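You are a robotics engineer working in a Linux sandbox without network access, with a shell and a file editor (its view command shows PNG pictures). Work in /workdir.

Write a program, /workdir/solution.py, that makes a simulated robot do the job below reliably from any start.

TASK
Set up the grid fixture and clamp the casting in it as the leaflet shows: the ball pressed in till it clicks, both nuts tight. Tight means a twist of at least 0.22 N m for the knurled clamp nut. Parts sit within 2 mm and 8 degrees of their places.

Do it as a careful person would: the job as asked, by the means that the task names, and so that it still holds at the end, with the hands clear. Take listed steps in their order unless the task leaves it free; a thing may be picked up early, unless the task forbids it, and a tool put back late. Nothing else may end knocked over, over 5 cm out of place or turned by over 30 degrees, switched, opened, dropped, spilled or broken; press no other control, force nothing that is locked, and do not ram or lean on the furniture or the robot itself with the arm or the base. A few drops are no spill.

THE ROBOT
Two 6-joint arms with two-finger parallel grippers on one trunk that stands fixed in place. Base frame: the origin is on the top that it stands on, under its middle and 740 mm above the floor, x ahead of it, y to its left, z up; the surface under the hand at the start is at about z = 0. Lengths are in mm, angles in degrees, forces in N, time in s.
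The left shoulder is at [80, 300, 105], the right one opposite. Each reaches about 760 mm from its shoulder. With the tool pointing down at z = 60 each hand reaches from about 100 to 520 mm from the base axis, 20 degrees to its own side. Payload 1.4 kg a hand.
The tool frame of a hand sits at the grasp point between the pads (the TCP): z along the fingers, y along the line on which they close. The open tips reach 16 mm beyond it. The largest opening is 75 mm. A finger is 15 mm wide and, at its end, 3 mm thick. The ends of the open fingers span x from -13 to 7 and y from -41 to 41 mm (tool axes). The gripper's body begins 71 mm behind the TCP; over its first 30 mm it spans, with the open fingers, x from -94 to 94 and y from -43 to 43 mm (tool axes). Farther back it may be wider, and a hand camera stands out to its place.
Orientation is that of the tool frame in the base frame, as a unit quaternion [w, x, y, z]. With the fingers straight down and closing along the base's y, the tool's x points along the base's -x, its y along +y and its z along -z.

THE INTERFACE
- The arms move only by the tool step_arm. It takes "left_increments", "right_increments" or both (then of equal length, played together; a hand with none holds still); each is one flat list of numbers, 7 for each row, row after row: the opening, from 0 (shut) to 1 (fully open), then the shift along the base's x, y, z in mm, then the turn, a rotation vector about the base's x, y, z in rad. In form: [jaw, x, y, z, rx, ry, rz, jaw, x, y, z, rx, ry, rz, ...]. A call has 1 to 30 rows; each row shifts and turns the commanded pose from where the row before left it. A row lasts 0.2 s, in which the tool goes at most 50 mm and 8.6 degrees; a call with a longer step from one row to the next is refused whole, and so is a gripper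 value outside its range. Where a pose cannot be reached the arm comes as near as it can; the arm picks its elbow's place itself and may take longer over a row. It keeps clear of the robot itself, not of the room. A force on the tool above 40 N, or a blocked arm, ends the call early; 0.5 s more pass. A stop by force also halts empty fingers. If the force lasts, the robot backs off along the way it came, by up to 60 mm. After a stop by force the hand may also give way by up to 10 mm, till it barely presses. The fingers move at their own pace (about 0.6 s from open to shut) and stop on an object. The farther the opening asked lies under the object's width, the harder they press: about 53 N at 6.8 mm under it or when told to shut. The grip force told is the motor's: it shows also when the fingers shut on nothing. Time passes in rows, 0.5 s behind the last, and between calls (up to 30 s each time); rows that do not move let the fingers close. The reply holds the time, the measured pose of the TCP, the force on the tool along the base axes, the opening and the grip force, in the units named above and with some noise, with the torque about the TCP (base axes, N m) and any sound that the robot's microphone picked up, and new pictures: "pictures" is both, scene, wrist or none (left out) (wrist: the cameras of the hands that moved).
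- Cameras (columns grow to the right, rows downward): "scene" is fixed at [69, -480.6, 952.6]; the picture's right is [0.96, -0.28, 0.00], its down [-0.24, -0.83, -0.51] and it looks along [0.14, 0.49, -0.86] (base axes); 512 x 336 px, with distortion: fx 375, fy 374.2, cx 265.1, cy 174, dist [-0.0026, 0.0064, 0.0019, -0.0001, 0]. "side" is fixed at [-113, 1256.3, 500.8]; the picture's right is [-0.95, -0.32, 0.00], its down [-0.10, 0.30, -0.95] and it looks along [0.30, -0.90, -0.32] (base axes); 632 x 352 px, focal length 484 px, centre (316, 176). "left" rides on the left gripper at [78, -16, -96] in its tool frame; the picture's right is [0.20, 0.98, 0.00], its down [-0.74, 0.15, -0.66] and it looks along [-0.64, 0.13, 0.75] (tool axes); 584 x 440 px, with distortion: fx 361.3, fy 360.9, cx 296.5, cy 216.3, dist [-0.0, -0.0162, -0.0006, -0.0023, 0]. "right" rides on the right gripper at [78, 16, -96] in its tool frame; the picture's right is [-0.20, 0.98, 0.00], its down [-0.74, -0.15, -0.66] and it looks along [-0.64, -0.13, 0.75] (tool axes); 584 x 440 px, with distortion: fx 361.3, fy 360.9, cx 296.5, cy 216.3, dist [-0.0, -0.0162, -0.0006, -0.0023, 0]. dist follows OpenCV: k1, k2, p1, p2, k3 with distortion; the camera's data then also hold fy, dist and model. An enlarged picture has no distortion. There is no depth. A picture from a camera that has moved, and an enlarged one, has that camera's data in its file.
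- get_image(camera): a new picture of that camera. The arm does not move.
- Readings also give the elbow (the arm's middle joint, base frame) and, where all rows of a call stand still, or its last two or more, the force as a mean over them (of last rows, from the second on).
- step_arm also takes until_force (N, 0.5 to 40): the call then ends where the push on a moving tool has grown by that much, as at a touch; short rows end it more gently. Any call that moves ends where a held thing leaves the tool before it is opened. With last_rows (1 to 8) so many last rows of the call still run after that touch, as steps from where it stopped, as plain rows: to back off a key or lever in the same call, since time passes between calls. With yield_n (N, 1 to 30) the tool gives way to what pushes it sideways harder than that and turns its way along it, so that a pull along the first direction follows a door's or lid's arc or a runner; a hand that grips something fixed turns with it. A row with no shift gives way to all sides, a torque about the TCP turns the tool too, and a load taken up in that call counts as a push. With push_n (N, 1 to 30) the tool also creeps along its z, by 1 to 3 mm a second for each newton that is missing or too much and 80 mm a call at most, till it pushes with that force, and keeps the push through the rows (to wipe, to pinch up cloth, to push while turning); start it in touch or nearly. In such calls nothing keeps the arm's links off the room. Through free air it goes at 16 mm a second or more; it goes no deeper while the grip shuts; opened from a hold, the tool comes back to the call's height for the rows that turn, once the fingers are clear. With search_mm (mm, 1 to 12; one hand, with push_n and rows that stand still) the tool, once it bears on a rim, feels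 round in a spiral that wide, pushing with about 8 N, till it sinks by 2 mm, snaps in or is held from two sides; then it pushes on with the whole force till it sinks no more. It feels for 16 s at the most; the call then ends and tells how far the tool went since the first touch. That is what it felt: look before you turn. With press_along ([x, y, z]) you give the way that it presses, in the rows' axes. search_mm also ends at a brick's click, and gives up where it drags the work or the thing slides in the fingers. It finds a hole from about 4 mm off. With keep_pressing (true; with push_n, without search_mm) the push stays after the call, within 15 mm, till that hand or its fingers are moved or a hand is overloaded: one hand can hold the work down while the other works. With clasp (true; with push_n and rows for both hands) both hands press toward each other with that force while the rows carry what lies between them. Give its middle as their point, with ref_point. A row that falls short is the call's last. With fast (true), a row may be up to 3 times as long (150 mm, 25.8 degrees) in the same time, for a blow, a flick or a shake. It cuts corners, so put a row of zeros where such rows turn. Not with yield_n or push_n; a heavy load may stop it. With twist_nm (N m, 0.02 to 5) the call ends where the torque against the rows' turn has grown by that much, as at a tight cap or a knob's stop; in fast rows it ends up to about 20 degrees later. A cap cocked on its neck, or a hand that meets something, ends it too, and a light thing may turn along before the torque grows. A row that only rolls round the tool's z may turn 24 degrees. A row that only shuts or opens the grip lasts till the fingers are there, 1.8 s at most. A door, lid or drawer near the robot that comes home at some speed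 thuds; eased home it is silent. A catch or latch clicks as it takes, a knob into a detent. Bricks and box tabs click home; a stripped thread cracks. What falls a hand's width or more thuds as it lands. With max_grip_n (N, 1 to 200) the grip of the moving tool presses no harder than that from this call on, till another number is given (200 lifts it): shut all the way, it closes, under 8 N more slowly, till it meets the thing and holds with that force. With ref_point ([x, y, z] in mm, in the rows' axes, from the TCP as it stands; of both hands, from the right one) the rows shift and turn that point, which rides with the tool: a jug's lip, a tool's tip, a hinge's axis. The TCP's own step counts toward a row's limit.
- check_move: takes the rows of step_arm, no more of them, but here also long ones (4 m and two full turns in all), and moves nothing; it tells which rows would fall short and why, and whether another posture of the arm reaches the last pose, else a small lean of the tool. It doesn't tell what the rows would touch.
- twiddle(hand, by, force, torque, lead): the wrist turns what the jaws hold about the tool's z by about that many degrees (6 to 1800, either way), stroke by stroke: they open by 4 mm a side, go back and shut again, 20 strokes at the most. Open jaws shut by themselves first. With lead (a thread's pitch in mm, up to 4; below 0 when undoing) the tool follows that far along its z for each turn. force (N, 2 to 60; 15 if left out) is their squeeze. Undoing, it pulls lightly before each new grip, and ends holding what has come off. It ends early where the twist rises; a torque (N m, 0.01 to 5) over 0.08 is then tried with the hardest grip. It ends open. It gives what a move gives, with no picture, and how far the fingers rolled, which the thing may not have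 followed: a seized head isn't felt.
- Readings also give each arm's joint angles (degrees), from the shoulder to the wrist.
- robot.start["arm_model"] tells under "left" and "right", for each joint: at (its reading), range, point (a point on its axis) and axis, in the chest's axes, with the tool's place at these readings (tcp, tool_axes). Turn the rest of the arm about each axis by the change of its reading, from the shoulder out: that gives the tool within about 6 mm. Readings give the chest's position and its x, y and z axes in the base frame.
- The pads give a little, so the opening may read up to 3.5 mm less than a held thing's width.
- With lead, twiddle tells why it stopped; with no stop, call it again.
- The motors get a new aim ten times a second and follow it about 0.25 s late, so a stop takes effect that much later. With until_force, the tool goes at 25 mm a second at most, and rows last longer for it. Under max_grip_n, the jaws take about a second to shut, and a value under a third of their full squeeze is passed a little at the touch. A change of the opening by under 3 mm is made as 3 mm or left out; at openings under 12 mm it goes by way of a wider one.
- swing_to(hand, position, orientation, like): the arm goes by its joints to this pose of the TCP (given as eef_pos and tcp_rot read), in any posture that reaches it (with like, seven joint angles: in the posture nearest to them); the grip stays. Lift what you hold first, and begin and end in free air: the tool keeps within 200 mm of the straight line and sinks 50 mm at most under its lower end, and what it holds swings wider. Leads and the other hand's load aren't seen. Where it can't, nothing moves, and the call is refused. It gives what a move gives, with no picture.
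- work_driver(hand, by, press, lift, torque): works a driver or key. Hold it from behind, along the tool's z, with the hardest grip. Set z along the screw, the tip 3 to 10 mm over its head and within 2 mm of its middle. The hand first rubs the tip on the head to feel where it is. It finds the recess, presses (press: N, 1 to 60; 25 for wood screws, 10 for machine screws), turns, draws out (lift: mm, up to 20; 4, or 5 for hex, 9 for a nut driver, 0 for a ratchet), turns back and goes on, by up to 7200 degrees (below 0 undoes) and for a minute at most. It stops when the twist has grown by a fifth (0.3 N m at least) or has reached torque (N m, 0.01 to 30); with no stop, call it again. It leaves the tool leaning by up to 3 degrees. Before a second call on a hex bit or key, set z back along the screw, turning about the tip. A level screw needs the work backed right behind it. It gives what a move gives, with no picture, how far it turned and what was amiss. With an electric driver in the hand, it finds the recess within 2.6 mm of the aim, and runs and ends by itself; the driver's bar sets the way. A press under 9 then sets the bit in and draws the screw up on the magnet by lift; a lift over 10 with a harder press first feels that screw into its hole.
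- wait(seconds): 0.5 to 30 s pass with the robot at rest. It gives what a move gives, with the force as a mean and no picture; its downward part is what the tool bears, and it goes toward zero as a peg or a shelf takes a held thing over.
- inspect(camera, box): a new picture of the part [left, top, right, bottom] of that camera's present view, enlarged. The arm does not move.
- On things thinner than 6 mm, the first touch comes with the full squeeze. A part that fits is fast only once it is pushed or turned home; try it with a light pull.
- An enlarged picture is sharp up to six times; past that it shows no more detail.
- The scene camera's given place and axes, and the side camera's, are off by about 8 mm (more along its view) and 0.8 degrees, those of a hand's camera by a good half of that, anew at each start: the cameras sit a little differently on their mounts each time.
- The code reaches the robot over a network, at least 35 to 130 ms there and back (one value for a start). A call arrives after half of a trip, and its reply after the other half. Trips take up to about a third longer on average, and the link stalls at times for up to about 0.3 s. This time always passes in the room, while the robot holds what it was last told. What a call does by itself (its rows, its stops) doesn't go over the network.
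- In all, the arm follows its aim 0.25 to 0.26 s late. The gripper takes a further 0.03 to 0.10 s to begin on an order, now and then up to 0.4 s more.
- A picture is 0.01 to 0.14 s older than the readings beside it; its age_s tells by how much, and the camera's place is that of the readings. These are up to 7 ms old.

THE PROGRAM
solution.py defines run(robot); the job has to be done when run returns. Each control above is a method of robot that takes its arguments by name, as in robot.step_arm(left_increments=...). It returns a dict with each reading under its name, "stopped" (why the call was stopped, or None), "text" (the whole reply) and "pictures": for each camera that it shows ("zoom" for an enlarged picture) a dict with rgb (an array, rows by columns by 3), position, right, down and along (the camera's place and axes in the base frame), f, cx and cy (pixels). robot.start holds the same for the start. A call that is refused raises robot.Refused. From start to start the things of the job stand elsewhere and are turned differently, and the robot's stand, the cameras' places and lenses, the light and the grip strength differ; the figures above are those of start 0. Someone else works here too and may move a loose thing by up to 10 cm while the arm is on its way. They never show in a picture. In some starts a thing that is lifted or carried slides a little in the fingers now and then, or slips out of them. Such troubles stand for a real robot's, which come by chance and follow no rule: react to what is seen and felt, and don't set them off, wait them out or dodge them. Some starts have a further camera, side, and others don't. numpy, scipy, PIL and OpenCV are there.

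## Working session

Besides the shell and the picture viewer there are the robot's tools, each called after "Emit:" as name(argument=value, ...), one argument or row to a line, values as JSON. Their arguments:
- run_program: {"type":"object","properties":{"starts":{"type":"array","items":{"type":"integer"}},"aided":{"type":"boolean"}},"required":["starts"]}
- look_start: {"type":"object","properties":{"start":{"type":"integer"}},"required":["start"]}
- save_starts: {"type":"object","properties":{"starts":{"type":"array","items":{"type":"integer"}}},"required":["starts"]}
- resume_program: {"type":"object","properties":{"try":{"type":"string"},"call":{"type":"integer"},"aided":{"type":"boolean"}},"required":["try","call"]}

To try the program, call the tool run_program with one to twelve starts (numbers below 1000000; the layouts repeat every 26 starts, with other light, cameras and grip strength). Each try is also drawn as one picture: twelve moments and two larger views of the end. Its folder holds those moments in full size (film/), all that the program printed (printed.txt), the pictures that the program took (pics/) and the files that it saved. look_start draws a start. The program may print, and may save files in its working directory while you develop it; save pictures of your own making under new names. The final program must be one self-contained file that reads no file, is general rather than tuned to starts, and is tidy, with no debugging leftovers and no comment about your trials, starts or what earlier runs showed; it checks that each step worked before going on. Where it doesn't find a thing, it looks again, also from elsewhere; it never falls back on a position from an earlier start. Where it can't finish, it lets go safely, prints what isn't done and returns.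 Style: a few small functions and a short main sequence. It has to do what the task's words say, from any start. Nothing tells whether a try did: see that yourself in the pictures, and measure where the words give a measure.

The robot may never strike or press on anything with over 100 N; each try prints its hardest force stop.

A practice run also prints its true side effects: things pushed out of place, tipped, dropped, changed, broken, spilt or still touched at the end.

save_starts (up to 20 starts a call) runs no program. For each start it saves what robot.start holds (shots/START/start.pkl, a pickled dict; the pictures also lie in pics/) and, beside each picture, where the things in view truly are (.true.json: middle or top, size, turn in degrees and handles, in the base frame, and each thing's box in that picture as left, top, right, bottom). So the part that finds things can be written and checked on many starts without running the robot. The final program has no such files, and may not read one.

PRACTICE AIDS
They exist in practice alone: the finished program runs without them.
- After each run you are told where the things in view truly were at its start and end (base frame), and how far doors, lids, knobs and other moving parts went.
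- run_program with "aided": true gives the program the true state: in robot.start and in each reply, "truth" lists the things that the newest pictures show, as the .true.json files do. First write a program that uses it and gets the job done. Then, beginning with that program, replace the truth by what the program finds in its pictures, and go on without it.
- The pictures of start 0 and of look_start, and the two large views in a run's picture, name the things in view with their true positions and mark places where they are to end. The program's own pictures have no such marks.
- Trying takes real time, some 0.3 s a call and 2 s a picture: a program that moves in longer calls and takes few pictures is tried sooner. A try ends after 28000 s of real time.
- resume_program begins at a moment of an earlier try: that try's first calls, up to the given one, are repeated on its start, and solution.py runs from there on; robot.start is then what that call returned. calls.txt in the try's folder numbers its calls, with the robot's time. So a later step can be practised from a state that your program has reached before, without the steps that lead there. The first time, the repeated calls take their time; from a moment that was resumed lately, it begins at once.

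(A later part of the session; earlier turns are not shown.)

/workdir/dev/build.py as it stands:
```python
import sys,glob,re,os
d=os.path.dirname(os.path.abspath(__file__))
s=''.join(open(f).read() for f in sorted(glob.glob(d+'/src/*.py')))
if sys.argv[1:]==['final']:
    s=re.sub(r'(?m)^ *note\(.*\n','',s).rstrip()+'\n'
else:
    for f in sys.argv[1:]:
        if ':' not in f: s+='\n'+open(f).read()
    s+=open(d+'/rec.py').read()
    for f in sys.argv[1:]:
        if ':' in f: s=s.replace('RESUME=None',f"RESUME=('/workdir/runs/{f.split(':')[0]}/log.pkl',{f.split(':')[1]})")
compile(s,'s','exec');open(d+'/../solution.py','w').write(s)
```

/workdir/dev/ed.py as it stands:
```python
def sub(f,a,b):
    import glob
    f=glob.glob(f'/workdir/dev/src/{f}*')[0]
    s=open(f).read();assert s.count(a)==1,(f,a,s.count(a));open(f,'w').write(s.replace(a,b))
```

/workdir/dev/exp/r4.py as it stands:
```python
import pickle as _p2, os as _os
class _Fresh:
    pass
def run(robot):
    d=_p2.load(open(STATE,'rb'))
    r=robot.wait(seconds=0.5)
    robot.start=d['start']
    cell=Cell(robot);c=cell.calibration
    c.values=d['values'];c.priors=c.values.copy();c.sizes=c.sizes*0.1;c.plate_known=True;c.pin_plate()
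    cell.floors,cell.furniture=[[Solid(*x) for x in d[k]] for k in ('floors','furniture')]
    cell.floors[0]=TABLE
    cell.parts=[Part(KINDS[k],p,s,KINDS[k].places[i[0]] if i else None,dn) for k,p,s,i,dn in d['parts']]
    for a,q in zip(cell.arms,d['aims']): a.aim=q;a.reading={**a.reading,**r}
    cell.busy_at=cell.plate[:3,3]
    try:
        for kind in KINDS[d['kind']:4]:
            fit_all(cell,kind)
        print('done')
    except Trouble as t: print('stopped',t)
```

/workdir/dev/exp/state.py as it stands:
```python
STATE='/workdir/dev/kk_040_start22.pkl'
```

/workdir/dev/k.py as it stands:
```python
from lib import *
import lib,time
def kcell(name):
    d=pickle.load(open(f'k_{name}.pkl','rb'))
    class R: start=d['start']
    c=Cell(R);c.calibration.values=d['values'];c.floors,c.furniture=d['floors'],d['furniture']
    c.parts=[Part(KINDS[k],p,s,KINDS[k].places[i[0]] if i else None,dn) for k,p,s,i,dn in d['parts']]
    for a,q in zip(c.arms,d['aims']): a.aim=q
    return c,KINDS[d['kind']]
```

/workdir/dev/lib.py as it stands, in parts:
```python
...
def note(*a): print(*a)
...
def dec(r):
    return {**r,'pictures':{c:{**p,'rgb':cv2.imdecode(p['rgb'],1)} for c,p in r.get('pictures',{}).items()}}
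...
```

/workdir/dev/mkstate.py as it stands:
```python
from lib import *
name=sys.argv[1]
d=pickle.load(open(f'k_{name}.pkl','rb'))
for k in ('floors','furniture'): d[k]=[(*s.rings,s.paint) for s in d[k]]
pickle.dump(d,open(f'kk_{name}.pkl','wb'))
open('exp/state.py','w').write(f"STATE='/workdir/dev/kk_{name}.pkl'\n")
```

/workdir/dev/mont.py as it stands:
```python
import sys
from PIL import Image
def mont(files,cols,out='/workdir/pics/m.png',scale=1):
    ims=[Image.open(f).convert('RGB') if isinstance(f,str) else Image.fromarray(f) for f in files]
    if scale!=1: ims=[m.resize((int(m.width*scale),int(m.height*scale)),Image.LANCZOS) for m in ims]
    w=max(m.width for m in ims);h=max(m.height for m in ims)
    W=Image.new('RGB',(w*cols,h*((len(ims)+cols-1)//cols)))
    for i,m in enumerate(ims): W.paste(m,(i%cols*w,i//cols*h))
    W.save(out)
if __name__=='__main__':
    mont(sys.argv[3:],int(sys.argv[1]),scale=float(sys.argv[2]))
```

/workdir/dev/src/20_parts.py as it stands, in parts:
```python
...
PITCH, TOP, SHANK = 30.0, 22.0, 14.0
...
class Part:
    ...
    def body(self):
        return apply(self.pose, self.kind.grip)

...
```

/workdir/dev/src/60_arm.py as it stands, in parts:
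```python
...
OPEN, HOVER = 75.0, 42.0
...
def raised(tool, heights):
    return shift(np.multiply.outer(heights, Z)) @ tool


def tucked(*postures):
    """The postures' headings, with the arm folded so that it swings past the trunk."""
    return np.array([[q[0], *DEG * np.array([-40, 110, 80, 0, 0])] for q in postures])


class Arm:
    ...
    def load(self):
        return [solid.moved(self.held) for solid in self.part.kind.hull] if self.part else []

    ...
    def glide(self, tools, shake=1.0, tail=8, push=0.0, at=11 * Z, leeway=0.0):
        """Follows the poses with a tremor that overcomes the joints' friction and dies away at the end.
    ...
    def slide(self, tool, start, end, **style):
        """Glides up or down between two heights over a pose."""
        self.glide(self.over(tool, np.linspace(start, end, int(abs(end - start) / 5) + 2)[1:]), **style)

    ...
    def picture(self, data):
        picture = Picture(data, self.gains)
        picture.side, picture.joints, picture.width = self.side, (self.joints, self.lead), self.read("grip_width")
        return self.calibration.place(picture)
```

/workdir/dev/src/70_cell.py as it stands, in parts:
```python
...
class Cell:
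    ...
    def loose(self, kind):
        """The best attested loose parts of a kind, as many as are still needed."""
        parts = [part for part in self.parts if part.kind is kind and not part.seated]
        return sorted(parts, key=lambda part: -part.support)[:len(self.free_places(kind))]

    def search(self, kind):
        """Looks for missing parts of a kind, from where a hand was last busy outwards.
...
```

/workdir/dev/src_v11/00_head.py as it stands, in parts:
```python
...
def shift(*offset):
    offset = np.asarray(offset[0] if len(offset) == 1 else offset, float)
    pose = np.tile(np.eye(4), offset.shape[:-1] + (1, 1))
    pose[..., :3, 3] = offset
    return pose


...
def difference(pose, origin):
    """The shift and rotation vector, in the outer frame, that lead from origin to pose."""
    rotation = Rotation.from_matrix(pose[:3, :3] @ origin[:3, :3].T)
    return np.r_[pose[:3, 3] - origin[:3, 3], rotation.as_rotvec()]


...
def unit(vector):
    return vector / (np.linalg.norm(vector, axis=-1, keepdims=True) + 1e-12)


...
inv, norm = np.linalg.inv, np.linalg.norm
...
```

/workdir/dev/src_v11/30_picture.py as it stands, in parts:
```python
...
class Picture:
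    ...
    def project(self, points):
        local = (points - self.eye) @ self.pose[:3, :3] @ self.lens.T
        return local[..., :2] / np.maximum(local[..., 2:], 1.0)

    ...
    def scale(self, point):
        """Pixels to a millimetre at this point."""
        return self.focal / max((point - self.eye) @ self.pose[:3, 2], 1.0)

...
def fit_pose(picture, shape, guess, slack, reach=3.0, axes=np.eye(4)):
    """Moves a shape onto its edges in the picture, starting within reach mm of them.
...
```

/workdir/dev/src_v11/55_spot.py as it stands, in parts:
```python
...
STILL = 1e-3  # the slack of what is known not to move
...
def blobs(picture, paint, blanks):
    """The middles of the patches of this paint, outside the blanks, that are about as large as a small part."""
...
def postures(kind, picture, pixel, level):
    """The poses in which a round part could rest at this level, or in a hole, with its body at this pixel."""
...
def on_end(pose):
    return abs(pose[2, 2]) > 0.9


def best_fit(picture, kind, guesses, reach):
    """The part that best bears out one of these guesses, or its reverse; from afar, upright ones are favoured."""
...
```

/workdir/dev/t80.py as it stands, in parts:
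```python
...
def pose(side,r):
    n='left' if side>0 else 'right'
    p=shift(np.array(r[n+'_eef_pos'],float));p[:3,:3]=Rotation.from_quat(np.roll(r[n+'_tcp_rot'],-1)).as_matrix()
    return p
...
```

```bash
cd /workdir/runs; grep -v check_move $(ls -d */ | tail -1)notes.txt | cut -c1-170 | grep -v -E "  plate|press" | head -90; cd ../dev;  python3 mkstate.py 040_start22; python3 build.py exp/state.py exp/r4.py
```

```text
[1 345] leg rest pad 41.0 left from [751.43 358.72  21.05] 1 tilt 55 to [332.05 103.56  22.  ] 1 tilt 55 span 22
[7 0] loose rest pad 0 0.42 [ 9.37  5.34  2.63 -0.    0.01 -0.  ]
[7 0] TROUBLE the rest pad can't be gripped where it lies
[11 0] leg rest pad 47.0 left from [753.03 360.2   21.03] 1 tilt 55 to [332.05 103.56  22.  ] 1 tilt 55 span 22
[16 0] loose rest pad 0 0.29 [15.3   8.71  0.51  0.    0.01  0.  ]
[16 0] TROUBLE the rest pad is no longer where it was
[20 0] leg rest pad 50.0 left from [751.8  362.59  21.15] 1 tilt 55 to [332.05 103.56  22.  ] 1 tilt 55 span 22
[25 0] loose rest pad 0 0.31 [20.76  6.93  0.23  0.01  0.   -0.  ]
[25 0] TROUBLE the rest pad can't be gripped where it lies
[29 0] leg rest pad 50.0 left from [752.93 360.74  21.04] 1 tilt 55 to [332.05 103.56  22.  ] 1 tilt 55 span 22
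[34 0] loose rest pad 0 0.56 [ 4.55  0.93  3.14 -0.   -0.   -0.  ]
[34 0] TROUBLE the rest pad can't be gripped where it lies
[38 0] leg rest pad 57.0 left from [752.37 361.09  21.01] 1 tilt 55 to [332.05 103.56  22.  ] 1 tilt 55 span 22
[43 0] loose rest pad 0 0.4 [10.19  4.12  2.28 -0.01  0.01 -0.  ]
[43 0] TROUBLE the rest pad can't be gripped where it lies
[47 0] leg rest pad 51.0 left from [752.43 360.29  21.07] 1 tilt 55 to [332.05 103.56  22.  ] 1 tilt 55 span 22
[52 0] loose rest pad 0 0.54 [5.52 1.5  2.9  0.   0.   0.  ]
[52 0] TROUBLE the rest pad can't be gripped where it lies
[56 0] leg rest pad 48.0 left from [752.82 362.12  21.23] 1 tilt 55 to [332.05 103.56  22.  ] 1 tilt 55 span 22
[61 0] loose rest pad 0 0.32 [21.51 10.21  0.57 -0.    0.01  0.  ]
[61 0] TROUBLE the rest pad can't be gripped where it lies
[65 0] leg rest pad 57.0 left from [751.79 360.31  21.05] 1 tilt 55 to [332.05 103.56  22.  ] 1 tilt 55 span 22
[70 0] loose rest pad 0 0.41 [ 8.8   4.33  2.52 -0.01  0.01 -0.  ]
[70 0] TROUBLE the rest pad can't be gripped where it lies
[74 0] leg rest pad 61.0 left from [753.04 361.45  21.18] 1 tilt 55 to [332.05 103.56  22.  ] 1 tilt 55 span 22
[79 0] loose rest pad 0 0.59 [4.69 2.64 2.96 0.   0.   0.  ]
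[79 0] TROUBLE the rest pad can't be gripped where it lies
[83 0] leg rest pad 70.0 left from [753.19 361.48  21.18] 1 tilt 55 to [332.05 103.56  22.  ] 1 tilt 55 span 22
[88 0] loose rest pad 0 0.44 [ 8.18  4.04  2.44 -0.01  0.01 -0.  ]
[88 0] TROUBLE the rest pad can't be gripped where it lies
```

Emit:
resume_program(
  try="040_start22",
  call=297,
)

```text
start 22: the program ran to its end; ended at 797 s after 56 calls; force stops 0; side effects: none; picture: runs/047_start22/film.png
truly, at the start (base frame, mm): yellow rest pad middle [301.0, 86.0, 14.0], turned 170.0 degrees; yellow rest pad middle [276.0, -172.0, 14.0], turned 43.0 degrees; yellow rest pad middle [199.0, -142.0, 14.0], turned 63.0 degrees; blue locating pin middle [375.0, 103.0, 21.0], turned -22.0 degrees; blue locating pin middle [287.0, 229.0, 21.0], turned -14.0 degrees; red heel post middle [536.0, -83.0, 22.0], turned 49.0 degrees; red heel post middle [334.0, -182.0, 22.0], turned 118.0 degrees; bearing cover casting middle [617.0, -237.0, 13.0], turned 172.0 degrees; black strap clamp middle [518.0, -512.0, 6.0], turned 47.0 degrees; black strap clamp middle [458.0, -321.0, 6.0], turned -135.0 degrees; green tooling ball middle [403.0, -249.0, 9.0], turned -130.0 degrees; knurled clamp nut middle [319.0, -237.0, 10.0], turned 69.0 degrees; knurled clamp nut middle [456.0, -452.0, 10.0], turned -86.0 degrees; locator block middle [191.0, 64.0, 9.0], turned -45.0 degrees; fixture leaflet middle [568.0, 113.0, 133.0], turned -42.0 degrees
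truly, at the end (base frame, mm): yellow rest pad middle [456.0, -173.0, 22.0], turned -35.0 degrees; yellow rest pad middle [371.0, -89.0, 22.0], turned -23.0 degrees; yellow rest pad middle [392.0, -152.0, 22.0], turned 38.0 degrees; blue locating pin middle [414.0, -89.0, 29.0], turned -47.0 degrees; blue locating pin middle [456.0, -131.0, 29.0], turned -60.0 degrees; red heel post middle [499.0, -215.0, 30.0], turned -15.0 degrees; red heel post middle [329.0, -46.0, 30.0], turned 73.0 degrees; bearing cover casting middle [617.0, -237.0, 13.0], turned 172.0 degrees; black strap clamp middle [518.0, -512.0, 6.0], turned 47.0 degrees; black strap clamp middle [458.0, -321.0, 6.0], turned -135.0 degrees; green tooling ball middle [435.0, -237.0, 32.0], turned -122.0 degrees; knurled clamp nut middle [319.0, -237.0, 10.0], turned 69.0 degrees; knurled clamp nut middle [456.0, -452.0, 10.0], turned -86.0 degrees; fixture leaflet middle [568.0, 113.0, 133.0], turned -42.0 degrees; locator block middle [191.0, 64.0, 9.0], turned -45.0 degrees
done
calls 56 real 102 cpu 28
```

```bash
cd /workdir/runs; grep -v check_move $(ls -d */ | tail -1)notes.txt | cut -c1-170 | grep -v -E "  plate|press" | head -60
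```

```text
[1 650] leg tooling ball 102.0 right from [ 402.3  -248.02    8.36] 0 tilt 50 to [ 219.1 -149.7    9. ] 0 tilt 0 span 47.8
[7 0] loose tooling ball 0 0.71 [1.03 0.12 0.36 0.1  0.11 1.17]
[8 685]   at grip 54 [-0.31  0.    1.42  0.04 -0.06 -0.02] [-0.9  0.3 -0.7]
[14 0]   held 0.69 210 [-1.46 -0.44  0.73  1.26 -0.23  0.23]
[17 706] leg tooling ball 28.0 right from [ 214.14 -144.75    9.  ] 0 tilt 35 to [ 431.29 -234.39   22.  ] 1 tilt 55 span 18
[23 0] loose tooling ball 0.88 0.83 [-1.84 -1.67 -1.72  1.15  1.15  0.33]
[24 722]   at grip 34 [ 0.53 -0.36  0.59  0.12 -0.09  0.  ] [0.  0.3 0.6]
[31 0]   held 0.8 233 [-0.01 -0.44  0.46  0.2  -0.06 -0.35]
[35 752]   over [ 0.02 -0.28  0.05 -0.16 -0.07 -0.07]
[36 757]   down [ 1.48  1.51  9.51  0.2  -0.77  0.23] [2.3 0.1 1.4]
[37 761]   home [ 1.91 -0.35  1.3   0.2  -0.75  0.1 ] [ 2.1  0.3 -1.7]
[41 0]   seated tooling ball 0.68 206 [-0.61 -0.97  1.17  0.66 -0.28 -0.  ] [0.68 0.68 0.37 0.23]
[47 0]   seated tooling ball 0.79 197 [-0.3   0.46  1.87  0.3  -0.05 -0.  ] [0.79 0.79 0.8  0.33]
[55 793]   > step_arm None ['heard: snap']
```

```bash
cd /workdir/dev; export OMP_NUM_THREADS=1 OPENBLAS_NUM_THREADS=1; python3 pv.py 046_start25 5 6 14 15 32 33; cat src/55_spot.py; sed -n '60,151p' src/30_picture.py
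```

```text
# ---------------------------------------------------------------- finding loose things

STEP = 3.0
CHART = np.stack(np.meshgrid(np.arange(-546, 547, STEP), np.arange(-345, 330, STEP), [-TOP]), -1)[:, :, 0]
STILL = 1e-3  # the slack of what is known not to move


def match_outline(evidence, solid, angles, least):
    """Poses on the chart, best first, where the evidence fills a solid's outline but not the band round it."""
    half, scores = int(solid.radius / STEP) + 6, []
    for angle in angles:
        corners = apply(turn(2, angle), solid.rings[0])[:, :2] / STEP + half
        inside = cv2.fillConvexPoly(np.zeros((2 * half + 1,) * 2, np.float32), np.int32(16 * corners), 1, shift=4)
        band = cv2.dilate(inside, np.ones((9, 9))) - inside
        scores.append(cv2.filter2D(np.float32(evidence), -1, inside / inside.sum() - band / band.sum(),
                                   borderType=cv2.BORDER_CONSTANT))
    best, angles = np.max(scores, 0), angles[np.argmax(scores, 0)]
    peaks = (best > least) & (best == cv2.dilate(best, np.ones((half, half))))
    return (shift(CHART[peaks]) @ turn(2, angles[peaks]))[np.argsort(-best[peaks])]


def empty_rings(picture, plate):
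    """The outlines in the picture of the coloured rings whose hole is seen to be open."""
    outlines = []
    for place in plate @ np.array([place for kind in PEGS for place in kind.places]):
        pixels = picture.project(apply(place, np.array([circle(radius, 0) for radius in (1, 3, 5, 8, 16)])))
        values = picture.sample(pixels).max(2)
        if np.percentile(values[:3], 20) < 0.7 * np.median(values[3]):
            outlines.append(np.int32(pixels[4].round()))
    return outlines


def blobs(picture, paint, blanks):
    """The middles of the patches of this paint, outside the blanks, that are about as large as a small part."""
    middles, mask = [], np.uint8(likeness(picture.rgb, paint) > 0.5)
    for blank in blanks:
        cv2.fillConvexPoly(mask, blank, 0)
    for outline in cv2.findContours(mask, cv2.RETR_EXTERNAL, cv2.CHAIN_APPROX_SIMPLE)[0]:
        moments = cv2.moments(cv2.convexHull(outline))
        middle = np.array([moments["m10"], moments["m01"]]) / max(moments["m00"], 1)
        if 60 < moments["m00"] / picture.scale(picture.on_level(middle, 20)) ** 2 < 1600:
            middles.append(middle)
    return np.reshape(middles, (-1, 2))


def postures(kind, picture, pixel, level):
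    """The poses in which a round part could rest at this level, or in a hole, with its body at this pixel."""
    poses = []
    for rest in kind.rests + [np.eye(4)] * int(level == TOP):
        for angle in DEG * np.arange(0, 360, 360 if on_end(rest) else 30):
            pose = shift(0, 0, level) @ turn(2, angle) @ rest
            body = apply(pose, kind.grip)
            poses.append(shift(picture.on_level(pixel, body[2]) - body) @ pose)
    return poses


def on_end(pose):
    return abs(pose[2, 2]) > 0.9


def best_fit(picture, kind, guesses, reach):
    """The part that best bears out one of these guesses, or its reverse; from afar, upright ones are favoured."""
    if not kind.round:
        points = kind.hull[0].points
        guesses = guesses + [guess @ shift((points.min(0) + points.max(0)) * [1, 1, 0]) @ turn(2, np.pi)
                             for guess in guesses]
    parts = []
    for guess in guesses:
        if kind.round:
            slack = [0.7, STILL, STILL, STILL] if on_end(guess) else [1, 0.05, 0.05, 0.3]
        else:
            slack = [4, 0.1, 0.1, 0.3] if guess[2, 3] > TOP + 3 else [0.7, STILL, STILL, 0.3]
        fit = fit_pose(picture, kind.shape, guess, [6, 6, *slack], reach)
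        odd = kind is not BALL and guess[2, 2] < 0.9 and picture.grain(guess[:3, 3]) > 0.3
        parts.append(Part(kind, fit.pose, fit.support * fit.count / (fit.count + 2) - 0.1 * odd))
    return max(parts, key=lambda part: part.support)


        return self.eye + rays * (z - self.eye[2]) / np.minimum(rays[..., 2:], -1e-3)

    def holds(self, pixels, border=2):
        return ((pixels > border) & (pixels < self.size - 1 - border)).all(-1)

    def shows(self, points, screens, border=3):
        """Whether these points are in plain view, near enough and not seen too flatly."""
        rays = self.eye - points
        seen = self.holds(self.project(points), border) & (norm(rays, axis=-1) < np.minimum(540, 1.8 * rays[..., 2]))
        for solid in self.screens + screens:
            seen[seen] = ~solid.hides(points[seen], self.eye, 5)
        return seen

    def sample(self, pixels):
        return cv2.remap(self.rgb, np.float32(pixels), None, cv2.INTER_LINEAR,
                         borderMode=cv2.BORDER_REPLICATE)

    def scale(self, point):
        """Pixels to a millimetre at this point."""
        return self.focal / max((point - self.eye) @ self.pose[:3, 2], 1.0)

    def grain(self, point):
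        """The finest detail worth looking for at this point, in mm."""
        return max(1 / self.scale(point), 0.22)


@dataclass
class Fit:
    pose: np.ndarray
    support: float = 0.0       # the share of the model's edges that the picture bears out
    count: int = 0
    weight: np.ndarray = None  # the inverse covariance of a nudge of the pose


def find_edges(picture, shape, pose, reach):
    """How many grains the picture's edges lie outside the model's, and how a nudge moves those."""
    back = inv(pose)
    screens = [solid.moved(back) for solid in picture.screens]
    grain = picture.grain(pose[:3, 3])
    points, tangents, insides, paints = shape.edge_points(apply(back, picture.eye), screens, 3.5 * grain)
    pixel = grain * picture.scale(pose[:3, 3])
    points, tangents, insides = apply(pose, points), tangents @ pose[:3, :3].T, apply(pose, insides)
    pixels = picture.project(points)
    normals = unit(picture.project(points + 0.1 * tangents) - pixels) @ [[0, 1], [-1, 0]]
    normals *= np.sign(((pixels - picture.project(insides)) * normals).sum(1))[:, None]
    keep = picture.holds(pixels, 4)
    if keep.sum() < 12:
        return None
    points, pixels, normals, paints = points[keep], pixels[keep], normals[keep], paints[keep]
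    steps = np.arange(-np.ceil(reach) - 3, np.ceil(reach) + 4)
    colours = picture.sample(pixels[:, None] + normals[:, None] * steps[:, None] * pixel)
    slope = norm(colours[:, 3:-1] - colours[:, 1:-3], axis=2)
    score = np.sqrt(slope / (colours[:, 2:-2].sum(2) + 60))
    for paint in set(paints) - {"steel"}:
        fits = likeness(colours[paints == paint], paint)
        score[paints == paint] *= np.clip(1.5 * (fits[:, :-4] - fits[:, 4:]), 0, 1)
    before, middle, after = slope[:, :-2], slope[:, 1:-1], slope[:, 2:]
    score = score[:, 1:-1] * ((middle >= before) & (middle > after))
    best = (np.arange(len(score)), (score / (1 + (steps[3:-3] / reach) ** 2)).argmax(1))
    bend = np.minimum((before - 2 * middle + after)[best], -1e-6)
    gaps = steps[3:-3][best[1]] + np.clip(0.5 * (before - after)[best] / bend, -0.5, 0.5)
    trust = np.clip(score[best] / 0.15 - 0.7, 0, 1) * np.where(paints == "steel", 0.4, 1.0)
    along = np.stack([((picture.project(points + 0.01 * axis) - pixels) * normals).sum(1) / 0.01 / pixel
                      for axis in np.eye(3)], 1)
    return gaps, np.c_[along, np.cross(points - pose[:3, 3], along)], trust, paints


def fit_pose(picture, shape, guess, slack, reach=3.0, axes=np.eye(4)):
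    """Moves a shape onto its edges in the picture, starting within reach mm of them.

    slack tells how far the guess may be off: three shifts and three turns, in these axes.
    """
    axes = np.kron(np.eye(2), axes[:3, :3])
    pose, stiffness = guess, axes @ np.diag(np.array(slack, float) ** -2) @ axes.T
    first = np.clip(reach / picture.grain(guess[:3, 3]), 2.5, 45)
    for reach in np.r_[np.geomspace(first, 2.5, 5), 2]:
        edges = find_edges(picture, shape, pose, reach)
        if edges is None:
            return Fit(guess)
        gaps, rates, trust, paints = edges
        step, spread = np.zeros(6), 0.25 * reach
        for _ in range(4):
            share = trust / (1 + ((gaps - rates @ step) / (2 * spread)) ** 2) ** 2
            weighted = rates.T * share / spread ** 2 * min(1, 60 / len(gaps))
            step = np.linalg.solve(weighted @ rates + stiffness,
                                   weighted @ gaps - stiffness @ difference(pose, guess))
        pose = nudged(pose, step)
    met = trust * (np.abs(gaps - rates @ step) < 1.1)
    support = met.sum() / np.where(paints == "steel", 0.4, 1.0).sum()
    return Fit(pose, support, int((met > 0.3).sum()), weighted @ rates)
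```

View /workdir/pics/m.png

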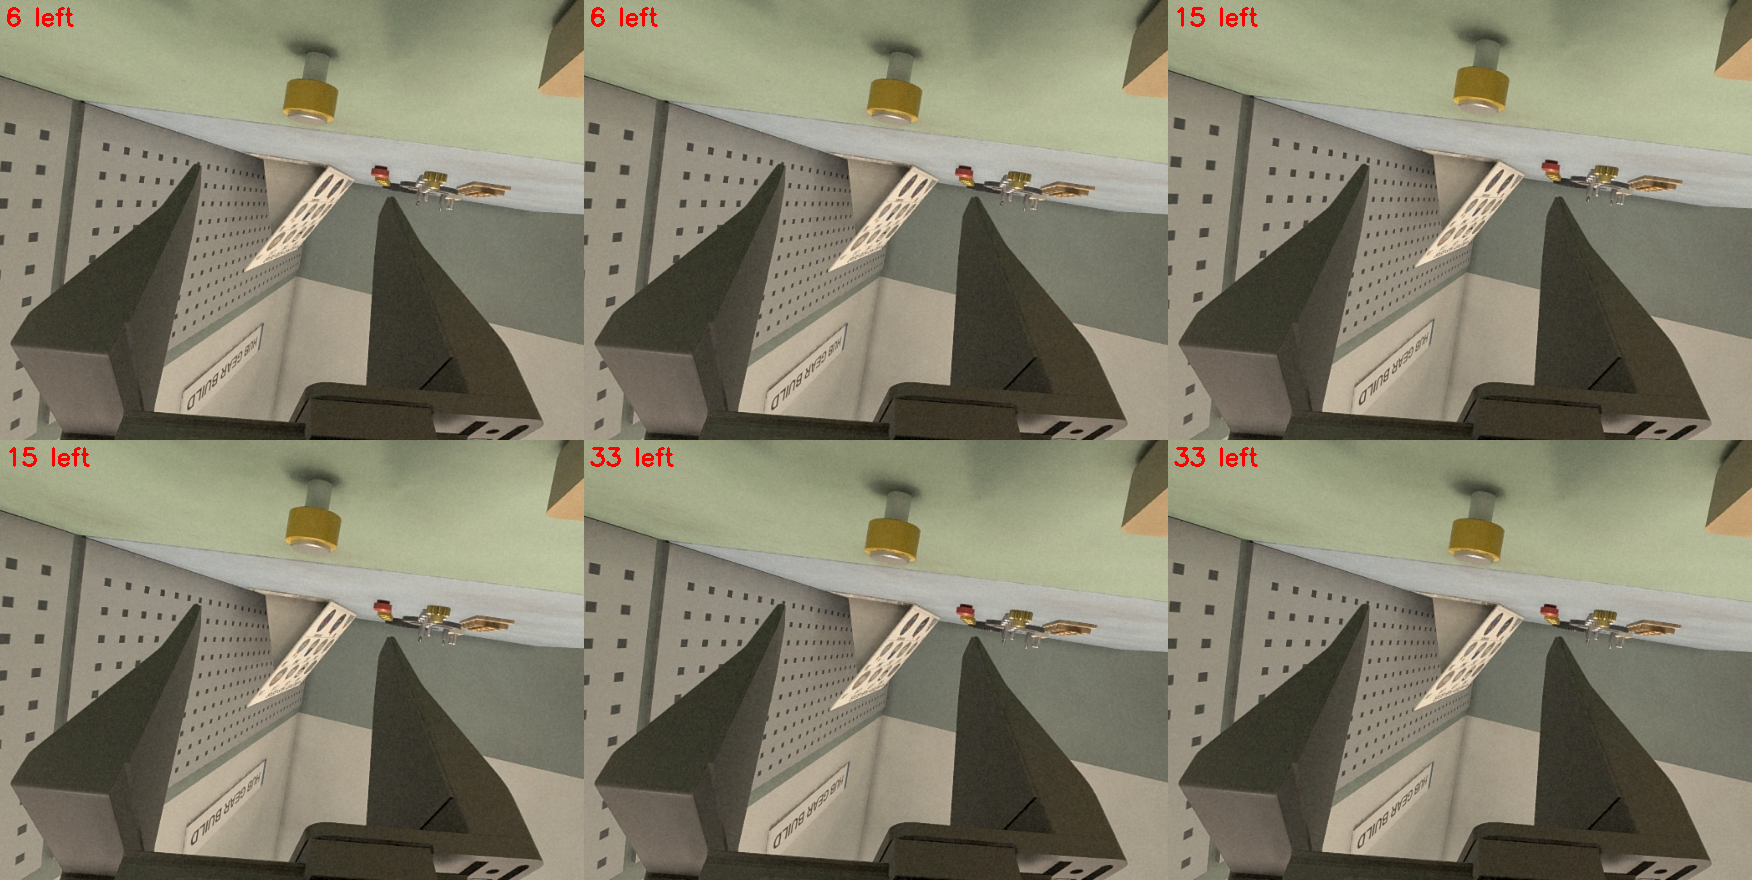

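```bash
cd /workdir/dev; export OMP_NUM_THREADS=1 OPENBLAS_NUM_THREADS=1; cat lib.py | head -60; cat fake.py | head -50
```

```text
import glob,os,pickle,sys
_d=os.path.dirname(os.path.abspath(__file__))
for _f in sorted(glob.glob(_d+'/'+os.environ.get('SRC','src')+'/*.py')):
    exec(compile(open(_f).read(),_f,'exec'))
from mont import mont
np.set_printoptions(precision=2,suppress=True,linewidth=170)
def draw(pic,shape,pose,im=None,s=1,col=(255,0,255)):
    if im is None: im=cv2.resize(np.clip(255*(pic.rgb/255)**.75,0,255).astype(np.uint8),None,fx=s,fy=s,interpolation=cv2.INTER_CUBIC)
    b=inv(pose)
    P,_,_,pa=shape.edge_points(apply(b,pic.eye),[x.moved(b) for x in pic.screens],max(.5,4/s/pic.scale(pose[:3,3])))
    for u,p in zip((pic.project(apply(pose,P))+.5)*s-.5,pa):
        if np.abs(u).max()<5000: cv2.circle(im,(int(round(u[0])),int(round(u[1]))),1 if s>1 else 0,(0,255,255) if p=='steel' else col,-1)
    return im
def crop(im,u,r):
    return cv2.getRectSubPix(im,(2*r,2*r),(float(round(u[0]))+.5,float(round(u[1]))+.5))
def note(*a): print(*a)
def tw(a,b): return difference(a,b)*[1,1,1,1/DEG,1/DEG,1/DEG]
def load(run):
    out=[]
    with open(glob.glob(f'/workdir/runs/{run}/log.pkl' if 'start' in run else f'/workdir/runs/{run}*/log.pkl')[0],'rb') as f:
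        while True:
            try: out.append(pickle.load(f))
            except EOFError: return out
def dec(r):
    return {**r,'pictures':{c:{**p,'rgb':cv2.imdecode(p['rgb'],1)} for c,p in r.get('pictures',{}).items()}}
def gam(m,g=.75): return np.clip(255*(np.clip(m,0,255)/255)**g,0,255).astype(np.uint8)
from lib import *
class Fake:
    class Refused(Exception): pass
    def __init__(s,n): s.start=pickle.load(open(f'../shots/{n}/start.pkl','rb'))
class End(BaseException): pass
class Replay:
    class Refused(Exception): pass
    def __init__(s,run,upto=10**9):
        s.L=load(run);s.start=dec(s.L[0][2]);s.n=0;s.upto=upto
    def __getattr__(s,name):
        def f(**k):
            s.n+=1
            if s.n>=len(s.L) or s.n>s.upto: raise End
            n,kk,r=s.L[s.n]
            if n!=name: print('MISMATCH',s.n,n,name);raise End
            if 'refused' in r: raise s.Refused(r['refused'])
            return dec(r)
        return f
def frame(tb,name):
    while tb:
        if tb.tb_frame.f_code.co_name==name: return tb.tb_frame.f_locals
        tb=tb.tb_next
```

```bash
cd /workdir/dev; export OMP_NUM_THREADS=1 OPENBLAS_NUM_THREADS=1; python3 - <<'E'
from ed import sub
sub('55','''        if kind.round:
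            slack = [0.7, STILL, STILL, STILL] if on_end(guess) else [1, 0.05, 0.05, 0.3]
        else:
            slack = [4, 0.1, 0.1, 0.3] if guess[2, 3] > TOP + 3 else [0.7, STILL, STILL, 0.3]
        fit = fit_pose(picture, kind.shape, guess, [6, 6, *slack], reach)
''','''        if kind.round:
            slack = [0.7, STILL, STILL, STILL] if on_end(guess) else [1, 0.05, 0.05, 0.3]
        else:
            slack = [4, 0.1, 0.1, 0.3] if guess[2, 3] > TOP + 3 else [0.7, STILL, STILL, 0.3]
        flat = np.interp(unit(picture.eye - guess[:3, 3])[2], [0.35, 0.5], [5, 0])  # then its size tells its distance
        fit = fit_pose(picture, kind.shape, guess, [6 + 2 * flat, 6 + 2 * flat, slack[0] + flat, *slack[1:]], reach)
''')
E
cat > t89.py <<'E'
from k import *
c,kind=kcell('040_start25');L=load('046_start25');arm=c.arms[0]
p=c.loose(kind)[0]
for n in (7,16,25,34,43,52,61,70,79,88):
    r={}
    for i in range(1,n+1): r={**r,**L[i][2]}
    arm.reading={**arm.reading,**dec(L[n][2])};arm.reading={**r,**dec(L[n][2])};arm.aim=arm.joints
    pic=arm.picture(arm.reading['pictures']['zoom'])
    guesses = [shift(x, y, 0) @ p.pose for x, y in itertools.product((0, -6, 6), repeat=2)]
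    pixels = np.vstack([pic.project(p.body), blobs(pic, kind.paint, [])])
    for pixel in pixels[norm(pixels - pixels[0], axis=1) < 17 * pic.scale(p.body)]:
        guesses += postures(kind, pic, pixel, 0)
    s=best_fit(pic,kind,guesses,4)
    print(n,len(pixels),unit(pic.eye-p.pose[:3,3])[2].round(2),round(s.support,2),s.body.round(1),s.pose[2,2].round(2))
E
python3 t89.py
```

```text
7 2 0.29 0.75 [754.  360.5  26.2] 1.0
16 2 0.31 0.74 [753.8 361.3  26.9] 1.0
25 2 0.26 0.77 [754.2 360.4  26.9] 1.0
34 2 0.28 0.76 [753.7 359.8  25.7] 1.0
43 2 0.27 0.76 [754.2 361.2  26.1] 1.0
52 2 0.3 0.73 [753.9 359.8  25.6] 1.0
61 2 0.3 0.78 [755.1 362.5  28.2] 1.0
70 2 0.25 0.77 [753.3 361.2  26. ] 1.0
79 2 0.29 0.74 [753.8 362.2  25.7] 1.0
88 2 0.29 0.78 [754.6 362.1  26.2] 1.0
```

```bash
cd /workdir/dev; export OMP_NUM_THREADS=1 OPENBLAS_NUM_THREADS=1; python3 mkstate.py 040_start25; python3 build.py exp/state.py exp/r4.py
```

```text
(no output)
```

Emit:
resume_program(
  try="040_start25",
  call=184,
)

```text
start 25: the program ran to its end; ended at 845 s after 195 calls; force stops 0; side effects: none; picture: runs/048_start25/film.png
truly, at the start (base frame, mm): yellow rest pad middle [613.0, 252.0, 14.0], turned -67.0 degrees; yellow rest pad middle [732.0, 377.0, 14.0], turned 144.0 degrees; yellow rest pad middle [542.0, 231.0, 14.0], turned 168.0 degrees; blue locating pin middle [280.0, 378.0, 21.0], turned 15.0 degrees; blue locating pin middle [586.0, 201.0, 21.0], turned -148.0 degrees; red heel post middle [333.0, 350.0, 22.0], turned 71.0 degrees; red heel post middle [329.0, 291.0, 22.0], turned -123.0 degrees; bearing cover casting middle [212.0, -114.0, 13.0], turned -177.0 degrees; black strap clamp middle [202.0, 319.0, 6.0], turned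 -136.0 degrees; black strap clamp middle [4.0, 165.0, 6.0], turned -43.0 degrees; green tooling ball middle [425.0, 69.0, 9.0], turned -92.0 degrees; knurled clamp nut middle [100.0, -16.0, 10.0], turned 126.0 degrees; knurled clamp nut middle [182.0, 143.0, 10.0], turned 101.0 degrees; locator block middle [559.0, 375.0, 9.0], turned -135.0 degrees; fixture leaflet middle [622.0, 15.0, 133.0], turned -131.0 degrees
truly, at the end (base frame, mm): yellow rest pad middle [407.0, 195.0, 22.0], turned -33.0 degrees; yellow rest pad middle [322.0, 110.0, 22.0], turned 169.0 degrees; yellow rest pad middle [343.0, 173.0, 22.0], turned 122.0 degrees; blue locating pin middle [364.0, 110.0, 29.0], turned -42.0 degrees; blue locating pin middle [407.0, 152.0, 29.0], turned -145.0 degrees; red heel post middle [449.0, 237.0, 30.0], turned 85.0 degrees; red heel post middle [279.0, 67.0, 30.0], turned 90.0 degrees; bearing cover casting middle [212.0, -114.0, 13.0], turned -177.0 degrees; black strap clamp middle [202.0, 319.0, 6.0], turned -136.0 degrees; black strap clamp middle [4.0, 165.0, 6.0], turned -43.0 degrees; green tooling ball middle [258.0, 131.0, 32.0], turned 113.0 degrees; knurled clamp nut middle [100.0, -16.0, 10.0], turned 126.0 degrees; knurled clamp nut middle [182.0, 143.0, 10.0], turned 101.0 degrees; fixture leaflet middle [622.0, 15.0, 133.0], turned -131.0 degrees; locator block middle [559.0, 375.0, 9.0], turned -135.0 degrees
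done
calls 195 real 388 cpu 76
```

```bash
cd /workdir/runs; grep -v check_move $(ls -d */ | tail -1)notes.txt | cut -c1-170 | grep -v -E "  plate|press" | head -90
```

```text
[1 345] leg rest pad 41.0 left from [751.43 358.72  21.05] 1 tilt 55 to [332.05 103.56  22.  ] 1 tilt 55 span 22
[7 0] loose rest pad 0 0.74 [ 2.4   3.13  4.81 -0.   -0.02  0.  ]
[8 364]   at grip 39 [ 2.   -3.08  5.66 -0.01 -0.43 -0.39] [-1.7  0.  -0.2]
[14 0]   held 0.7 223 [-0.17 -1.39 -0.46 -0.24 -5.36  0.32]
[18 392]   over [ 0.22 -1.03  0.96 -0.31 -0.33  0.23]
[19 397]   down [ 0.71 -0.78  7.25  0.08  0.24 -0.03] [-0.1  0.5  0.1]
[20 401]   home [ 0.29 -1.96  4.13  0.48 -0.56 -0.76] [-0.9 -1.4  1.1]
[24 0]   seated rest pad 0.84 104 [-0.1   0.01  0.33 -0.04 -0.15 -0.  ] [0.84 0.84 0.34 0.38]
[24 0] leg locating pin 18.0 left from [296.61 375.05  21.  ] 1 tilt 5 to [374.46 102.53  22.  ] 1 tilt 5 span 18
[29 0] loose locating pin 0.79 0.84 [-0.1  -1.4  -0.87  0.01 -0.01  0.  ]
[30 423]   at grip 36 [-1.15  0.77  0.19  0.15  0.    0.23] [-1.8 -0.6 -0.6]
[36 0]   held 0.85 277 [ 0.74  0.01 -0.75 -0.22 -0.53  0.01]
[40 449]   over [ 1.52 -1.32  2.02 -0.27 -0.27  0.08]
[41 455]   down [-0.32  0.01  2.94  0.17  0.2  -0.28] [-1.8  0.2 -1.2]
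[42 458]   home [-0.41  0.51  0.1  -0.21 -0.1  -0.12] [ 1.7 -1.7  2.7]
[46 0]   seated locating pin 0.78 208 [ 0.3  -0.61  0.72 -0.43 -0.35  0.  ] [0.78 0.78 0.77 0.3 ]
[46 0] leg locating pin 21.0 left from [599.29 185.57  21.16] 1 tilt 30 to [417.91 143.91  22.  ] 1 tilt 30 span 18
[52 0] loose locating pin 0.78 0.79 [ 1.89  2.23  1.45 -0.01 -0.01  0.  ]
[53 479]   at grip 36 [ 2.58  0.71  4.29  0.13 -0.61  0.48] [-5.7  1.2 -0.4]
[59 0]   held 0.82 303 [ 0.45  0.04 -1.74  0.01 -0.34  0.02]
[63 504]   over [-0.52 -0.07  0.8  -0.18  0.01 -0.  ]
[64 509]   down [-0.19  0.01  3.45  0.21  0.05  0.46] [-0.7 -0.4 -1.2]
[65 513]   home [ 0.73  0.49  0.32  0.17 -0.16  0.25] [ 0.  -0.8  0.5]
[69 0]   seated locating pin 0.77 209 [ 0.73 -0.23  0.62 -0.17 -0.34  0.  ] [0.77 0.77 0.33 0.26]
[69 0] leg heel post 19.0 left from [349.72 343.31  20.81] 1 tilt 5 to [462.38 227.71  22.  ] 1 tilt 5 span 18
[75 0] loose heel post 0.76 0.78 [ 0.76  0.25 -1.43  0.   -0.01 -0.  ]
[76 534]   at grip 36 [-0.12  0.24  0.29  0.13 -0.15 -0.29] [ 0.5 -1.6  0. ]
[82 0]   held 0.89 267 [-0.2   0.25  0.48  0.25  0.85 -0.03]
[86 559]   over [ 0.61 -1.49  0.3   0.   -0.32  0.03]
[87 564]   down [1.05 1.84 3.56 0.14 0.05 0.39] [-1.4 -0.5 -0.5]
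[88 568]   home [ 0.73 -0.32 -1.27 -0.13 -0.22 -0.22] [ 2.5  0.4 -0.1]
[92 0]   seated heel post 0.76 213 [ 0.63 -0.23  0.11 -0.23 -1.17  0.  ] [0.76 0.76 0.44 0.25]
[92 0] leg heel post 19.0 left from [344.25 284.48  19.82] 1 tilt 5 to [288.61  62.17  22.  ] 1 tilt 5 span 18
[97 0] loose heel post 0.75 0.74 [-0.99  0.49 -0.34  0.01 -0.01  0.  ]
[98 588]   at grip 36 [ 0.74 -0.2   0.96 -0.2  -0.28 -0.22] [-0.7 -0.5 -0.4]
[105 0]   held 0.76 226 [ 0.29  0.03 -0.36  0.23 -0.1   0.03]
[109 616]   over [ 0.5   0.59 -1.18  0.06  0.07  0.12]
[110 621]   down [ 0.72 -1.09  4.98 -0.45  0.22  0.02] [ 1.5 -1.4 -0.4]
[111 625]   home [ 0.02 -1.87  0.78 -0.39 -0.04 -0.36] [ 0.5 -0.9 -1.1]
[115 0]   seated heel post 0.71 238 [-0.27 -0.47  0.4  -0.5   0.49 -0.  ] [0.71 0.71 0.74 0.26]
[119 0] leg tooling ball 186.0 right from [431.23  60.33   8.57] 0 tilt 20 to [98.26 88.02  9.  ] 0 tilt 0 span 18
[125 0] loose tooling ball 0.73 0.78 [ 2.07  0.22 -1.07 -0.12 -1.89 -0.24]
[126 676]   at grip 24 [ 0.11  0.34  4.57  0.41  0.03 -0.33] [-6.1 -4.9 -0.5]
[132 0]   held 0.72 239 [ 0.03 -0.26  1.33  0.01  1.41  0.79]
[139 0] leg tooling ball 56.0 left from [105.26  87.85   9.  ] 0 tilt 10 to [315.48 294.94   9.  ] 0 tilt 10 span 18
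[144 0] loose tooling ball 0.73 0.75 [-2.39  0.09 -2.33 -0.02 -0.87 -3.04]
[146 741]   at grip 34 [-0.15  0.67  1.    0.01  0.3   0.22] [ 1.  -1.  -0.2]
[153 0]   held 0.72 225 [-1.38  0.43  0.16  0.    0.96  0.05]
[157 0] leg tooling ball 28.0 left from [315.65 301.93   9.  ] 0 tilt 35 to [268.94 126.31  22.  ] 1 tilt 55 span 18
[162 0] loose tooling ball 0.91 0.8 [ 0.07 -2.09 -1.34  0.93 -0.02  0.23]
[163 775]   at grip 34 [-1.01 -0.54  0.64  0.   -0.07 -0.06] [ 0.5 -0.5 -1.4]
[170 0]   held 0.81 281 [-0.27  0.13 -0.09  0.03  0.26 -0.  ]
[173 799]   over [ 0.05 -0.12  0.43 -0.01  0.04 -0.08]
[174 804]   down [ 0.63 -0.83  8.1  -0.19 -0.33 -0.26] [-1.7 -1.2  0.1]
[175 808]   home [ 0.03 -1.93  1.66 -0.83  0.15 -0.2 ] [-0.6  1.9  0.6]
[179 0]   seated tooling ball 0.63 193 [-0.15 -0.42  1.02  0.87 -0.39  0.  ] [0.63 0.63 0.36 0.39]
[185 0]   seated tooling ball 0.71 164 [-0.03 -0.66  2.02 -0.5   0.02  0.  ] [0.71 0.72 0.71 0.3 ]
[194 842]   > step_arm None ['heard: snap']
```

```bash
cd /workdir/dev; cat > t90.py <<'E'
import re,glob,numpy as np,sys
R=[]
for f in sorted(sum([glob.glob(f'/workdir/runs/{r}_start*/notes.txt') for r in sys.argv[1:]],[])):
    L=[l for l in open(f) if 'check_move' not in l]
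    for i,l in enumerate(L):
        if ' leg ' in l:
            m=re.search(r'leg (.*?) [\d.]+ (left|right) from \[(.*?)\] (\S+) tilt (\d+)',l);kind=m[1];p=np.array(m[3].split(),float);d=np.hypot(p[0]-60,p[1]-(300 if m[2]=='left' else -300));t=int(m[5])
        if 'at grip' in l:
            v=np.array(re.search(r'at grip \d+ \[(.*?)\]',l)[1].split(),float)
            R.append((d,t,*v[:3]))
            if abs(v[2])>3.5 or np.hypot(*v[:2])>3.5 or 'missed' in L[i+1]: print(f.split('/')[3],kind,round(d),t,v[:3],L[i+1].strip()[:110])
R=np.array(R)
for a in range(100,750,75):
    m=(R[:,0]>=a)&(R[:,0]<a+75)
    if m.any(): print(a,m.sum(),R[m,4].mean().round(1),R[m,4].std().round(1),np.hypot(R[m,2],R[m,3]).mean().round(1))
E
python3 t90.py 036 039 040
```

```text
036_start52 casting 506 25 [ 0.48  0.08 -3.6 ] [549 0]   held 0.92 551 [-1.04 -0.45  0.77 -0.62  0.74 -0.67]
036_start52 casting 510 25 [ 1.4  -0.77  7.67] [653 0]   held 0.87 510 [-0.45 -0.87  0.43 -0.57  0.8  -0.3 ]
036_start52 casting 507 30 [-0.52  0.75  3.57] [859 0]   held 0.66 450 [ 1.63 -0.42 -2.12 -1.27 -0.73  0.17]
036_start52 casting 510 30 [-0.7   1.11  4.63] [1168 0]   held 0.66 456 [ 2.82 -0.33 -1.76 -1.54 -0.45 -0.25]
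036_start54 tooling ball 541 25 [-0.62 -0.22  4.37] [344 0]   held 0.84 189 [ 0.88 -0.06 -2.73  0.29  0.46  0.56]
036_start56 rest pad 534 25 [-0.65  0.62 -4.43] [181 0]   held 0.86 257 [-1.21 -0.26 -1.15  0.86 -0.26 -0.38]
036_start56 clamp nut 495 15 [ 0.79  1.18 -4.07] [564 0]   held 0.9 225 [ 1.02 -0.31 -0.94  0.28 -0.87 -0.39]
036_start57 rest pad 404 5 [0.01 0.62 3.68] [167 0]   held 0.91 269 [0.01 0.01 0.07 0.4  0.08 0.02]
036_start57 heel post 399 30 [ 0.83 -0.99  3.83] [314 0]   held 0.74 249 [ 0.24  0.28 -1.58 -0.02  0.8  -0.02]
036_start60 rest pad 450 25 [-0.08  2.56  4.7 ] [213 0]   held 0.88 276 [-0.7  -0.46  0.46  0.09 -0.07  0.08]
036_start63 rest pad 391 5 [0.58 1.37 3.63] [287 0]   held 0.87 263 [-0.12 -0.67 -0.4   0.08 -0.17  0.1 ]
036_start63 tooling ball 401 5 [ 0.29 -0.37  4.92] [457 0]   held 0.9 228 [-0.32 -0.76 -0.88 -0.42 -0.21  0.03]
036_start63 clamp nut 471 10 [-0.13  1.47 -5.82] [720 0]   held 0.9 216 [-0.19 -0.72  1.01  0.11 -0.85  0.31]
036_start64 rest pad 376 0 [0.56 0.78 3.53] [177 0]   held 0.79 224 [-1.03 -0.67 -0.12 -0.36  0.09  0.03]
036_start64 strap clamp 420 0 [ 0.51 -0.2   3.69] [438 0]   held 0.64 156 [-0.67 -0.79  0.01 -0.04 -0.44 -0.23]
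036_start67 heel post 434 5 [0.55 0.99 3.58] [323 0]   held 0.85 252 [-1.99  0.41  0.76  0.07 -1.58 -0.02]
036_start68 strap clamp 618 45 [1.09 2.45 6.51] [414 0]   held 0.93 187 [-1.75  0.4   1.21  0.03 -0.34 -0.22]
036_start68 clamp nut 436 10 [0.19 1.95 4.04] [439 0]   held 0.91 215 [-0.13  0.14  0.09  0.3  -0.68  0.25]
039_start70 rest pad 329 5 [-1.15  1.45  1.62] [178 320] TROUBLE the right arm: the fingers missed the rest pad
039_start70 rest pad 536 25 [-1.2  -1.25 -5.5 ] [218 0]   held 0.82 238 [-0.59 -0.08 -1.05 -1.2  -0.38  0.54]
039_start70 heel post 445 10 [0.8  1.69 3.61] [341 0]   held 0.66 197 [-1.09  0.19 -1.01  0.83  0.06  0.15]
039_start78 tooling ball 414 45 [ 1.28 -2.72  3.81] [365 0]   held 0.77 132 [ 0.19  0.19  0.   -0.36  1.94 -0.3 ]
039_start83 rest pad 405 5 [0.49 1.05 4.61] [160 0]   held 0.88 260 [-0.38  0.01 -0.73 -0.04 -0.11  0.02]
039_start83 tooling ball 541 26 [ 2.15 -3.4   0.67] [322 0]   held 0.7 237 [ 0.58 -0.12 -1.67  0.18  1.61  0.37]
039_start84 clamp nut 416 5 [ 1.11 -1.89  3.62] [659 0]   held 0.88 201 [-0.19  0.06  0.24  0.36 -0.64 -0.88]
039_start85 locating pin 483 15 [ 0.49 -3.77 -2.15] [227 0]   held 0.8 247 [ 1.6  -0.35 -0.52 -0.3   0.26  0.1 ]
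039_start86 casting 435 15 [ 0.85 -0.09  5.79] [388 0]   held 0.62 336 [ 0.81  0.41 -1.25  0.11  0.85  0.69]
039_start87 clamp nut 370 5 [-0.5  -1.43  3.61] [505 0]   held 0.93 215 [ 0.29  0.31  2.58 -0.24  1.11  0.94]
039_start87 clamp nut 459 10 [-0.67 -1.82  4.02] [656 0]   held 0.92 205 [ 0.9   0.23  0.19  0.11 -0.29  0.65]
040_start20 locating pin 542 30 [-0.35  0.24  4.05] [207 0]   held 0.88 314 [ 0.4  -0.47 -0.28 -0.31  0.59  0.19]
040_start20 tooling ball 425 26 [0.45 1.29 4.41] [297 0]   held 0.65 213 [-0.76 -0.9   0.85  0.17  2.39 -0.4 ]
040_start21 strap clamp 450 10 [ 0.72 -0.82  4.7 ] [467 0]   held 0.82 156 [ 0.03  0.4  -1.07 -0.2   0.19  0.25]
040_start22 heel post 522 20 [0.87 1.05 3.51] [263 0]   held 0.87 277 [-0.06 -0.46 -0.62  0.04  0.64 -0.01]
040_start23 heel post 467 10 [0.06 0.42 6.67] [445 0]   held 0.9 286 [ 0.43  0.   -0.25  0.01  0.96 -0.  ]
040_start23 heel post 525 20 [0.37 0.67 6.48] [470 0]   held 0.77 206 [ 0.74 -0.21  0.06  0.08  0.55  0.14]
040_start88 casting 397 15 [0.97 2.46 4.14] [402 0]   held 0.56 339 [ 0.25 -0.06 -0.97  0.17  1.32 -0.12]
040_start88 strap clamp 255 0 [ 0.84 -0.62  0.69] [419 906] TROUBLE the right arm: the fingers missed the strap clamp
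040_start89 clamp nut 340 0 [0.82 0.95 2.56] [504 1272] TROUBLE the right arm: the fingers missed the clamp nut
040_start90 locating pin 553 37 [-0.02 -0.48  3.89] [297 0]   held 0.81 241 [ 1.38 -0.45 -1.16  0.58 -0.04  0.96]
040_start93 locating pin 469 10 [-2.05  2.52  4.57] [248 0]   held 0.79 275 [ 0.14  0.11 -0.8  -0.1   0.15  0.03]
040_start93 heel post 484 20 [ 1.32 -0.66  3.94] [297 0]   held 0.8 248 [-1.18  0.12 -0.96  0.23  0.42 -0.09]
100 52 0.1 0.6 0.9
175 93 0.4 0.7 0.8
250 71 0.8 0.8 1.0
325 99 1.6 1.1 1.1
400 109 1.8 1.8 1.1
475 71 1.0 2.4 1.1
550 15 0.9 2.2 1.5
625 1 -1.2 0.0 0.3
```

```bash
cd /workdir/dev; export OMP_NUM_THREADS=1 OPENBLAS_NUM_THREADS=1; python3 - <<'E'
from ed import sub
sub('85','''    arm.slide(tool, HOVER, 0, shake=1.1)
    note("  at grip"''','''    arm.slide(tool, HOVER, 0, shake=1.1)
    if 3 < abs(miss := difference(arm.tool, tool)[2]) < 10:
        note("  miss", miss)
        arm.glide([raised(tool, -0.7 * miss)], 1.1)
    note("  at grip"''')
sub('60','''        yield [goal]
        for ends in [*([self.aim, goal] + bends), tucked(self.aim, goal), *(tucked(self.aim, goal) + bends / 2)]:
''','''        folded = tucked(self.aim, goal)
        yield [goal]
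        for ends in [*([self.aim, goal] + bends), folded, *(folded + bends / 2)]:
''')
E
python3 build.py; cp -r src src_v12
```

```text
(no output)
```

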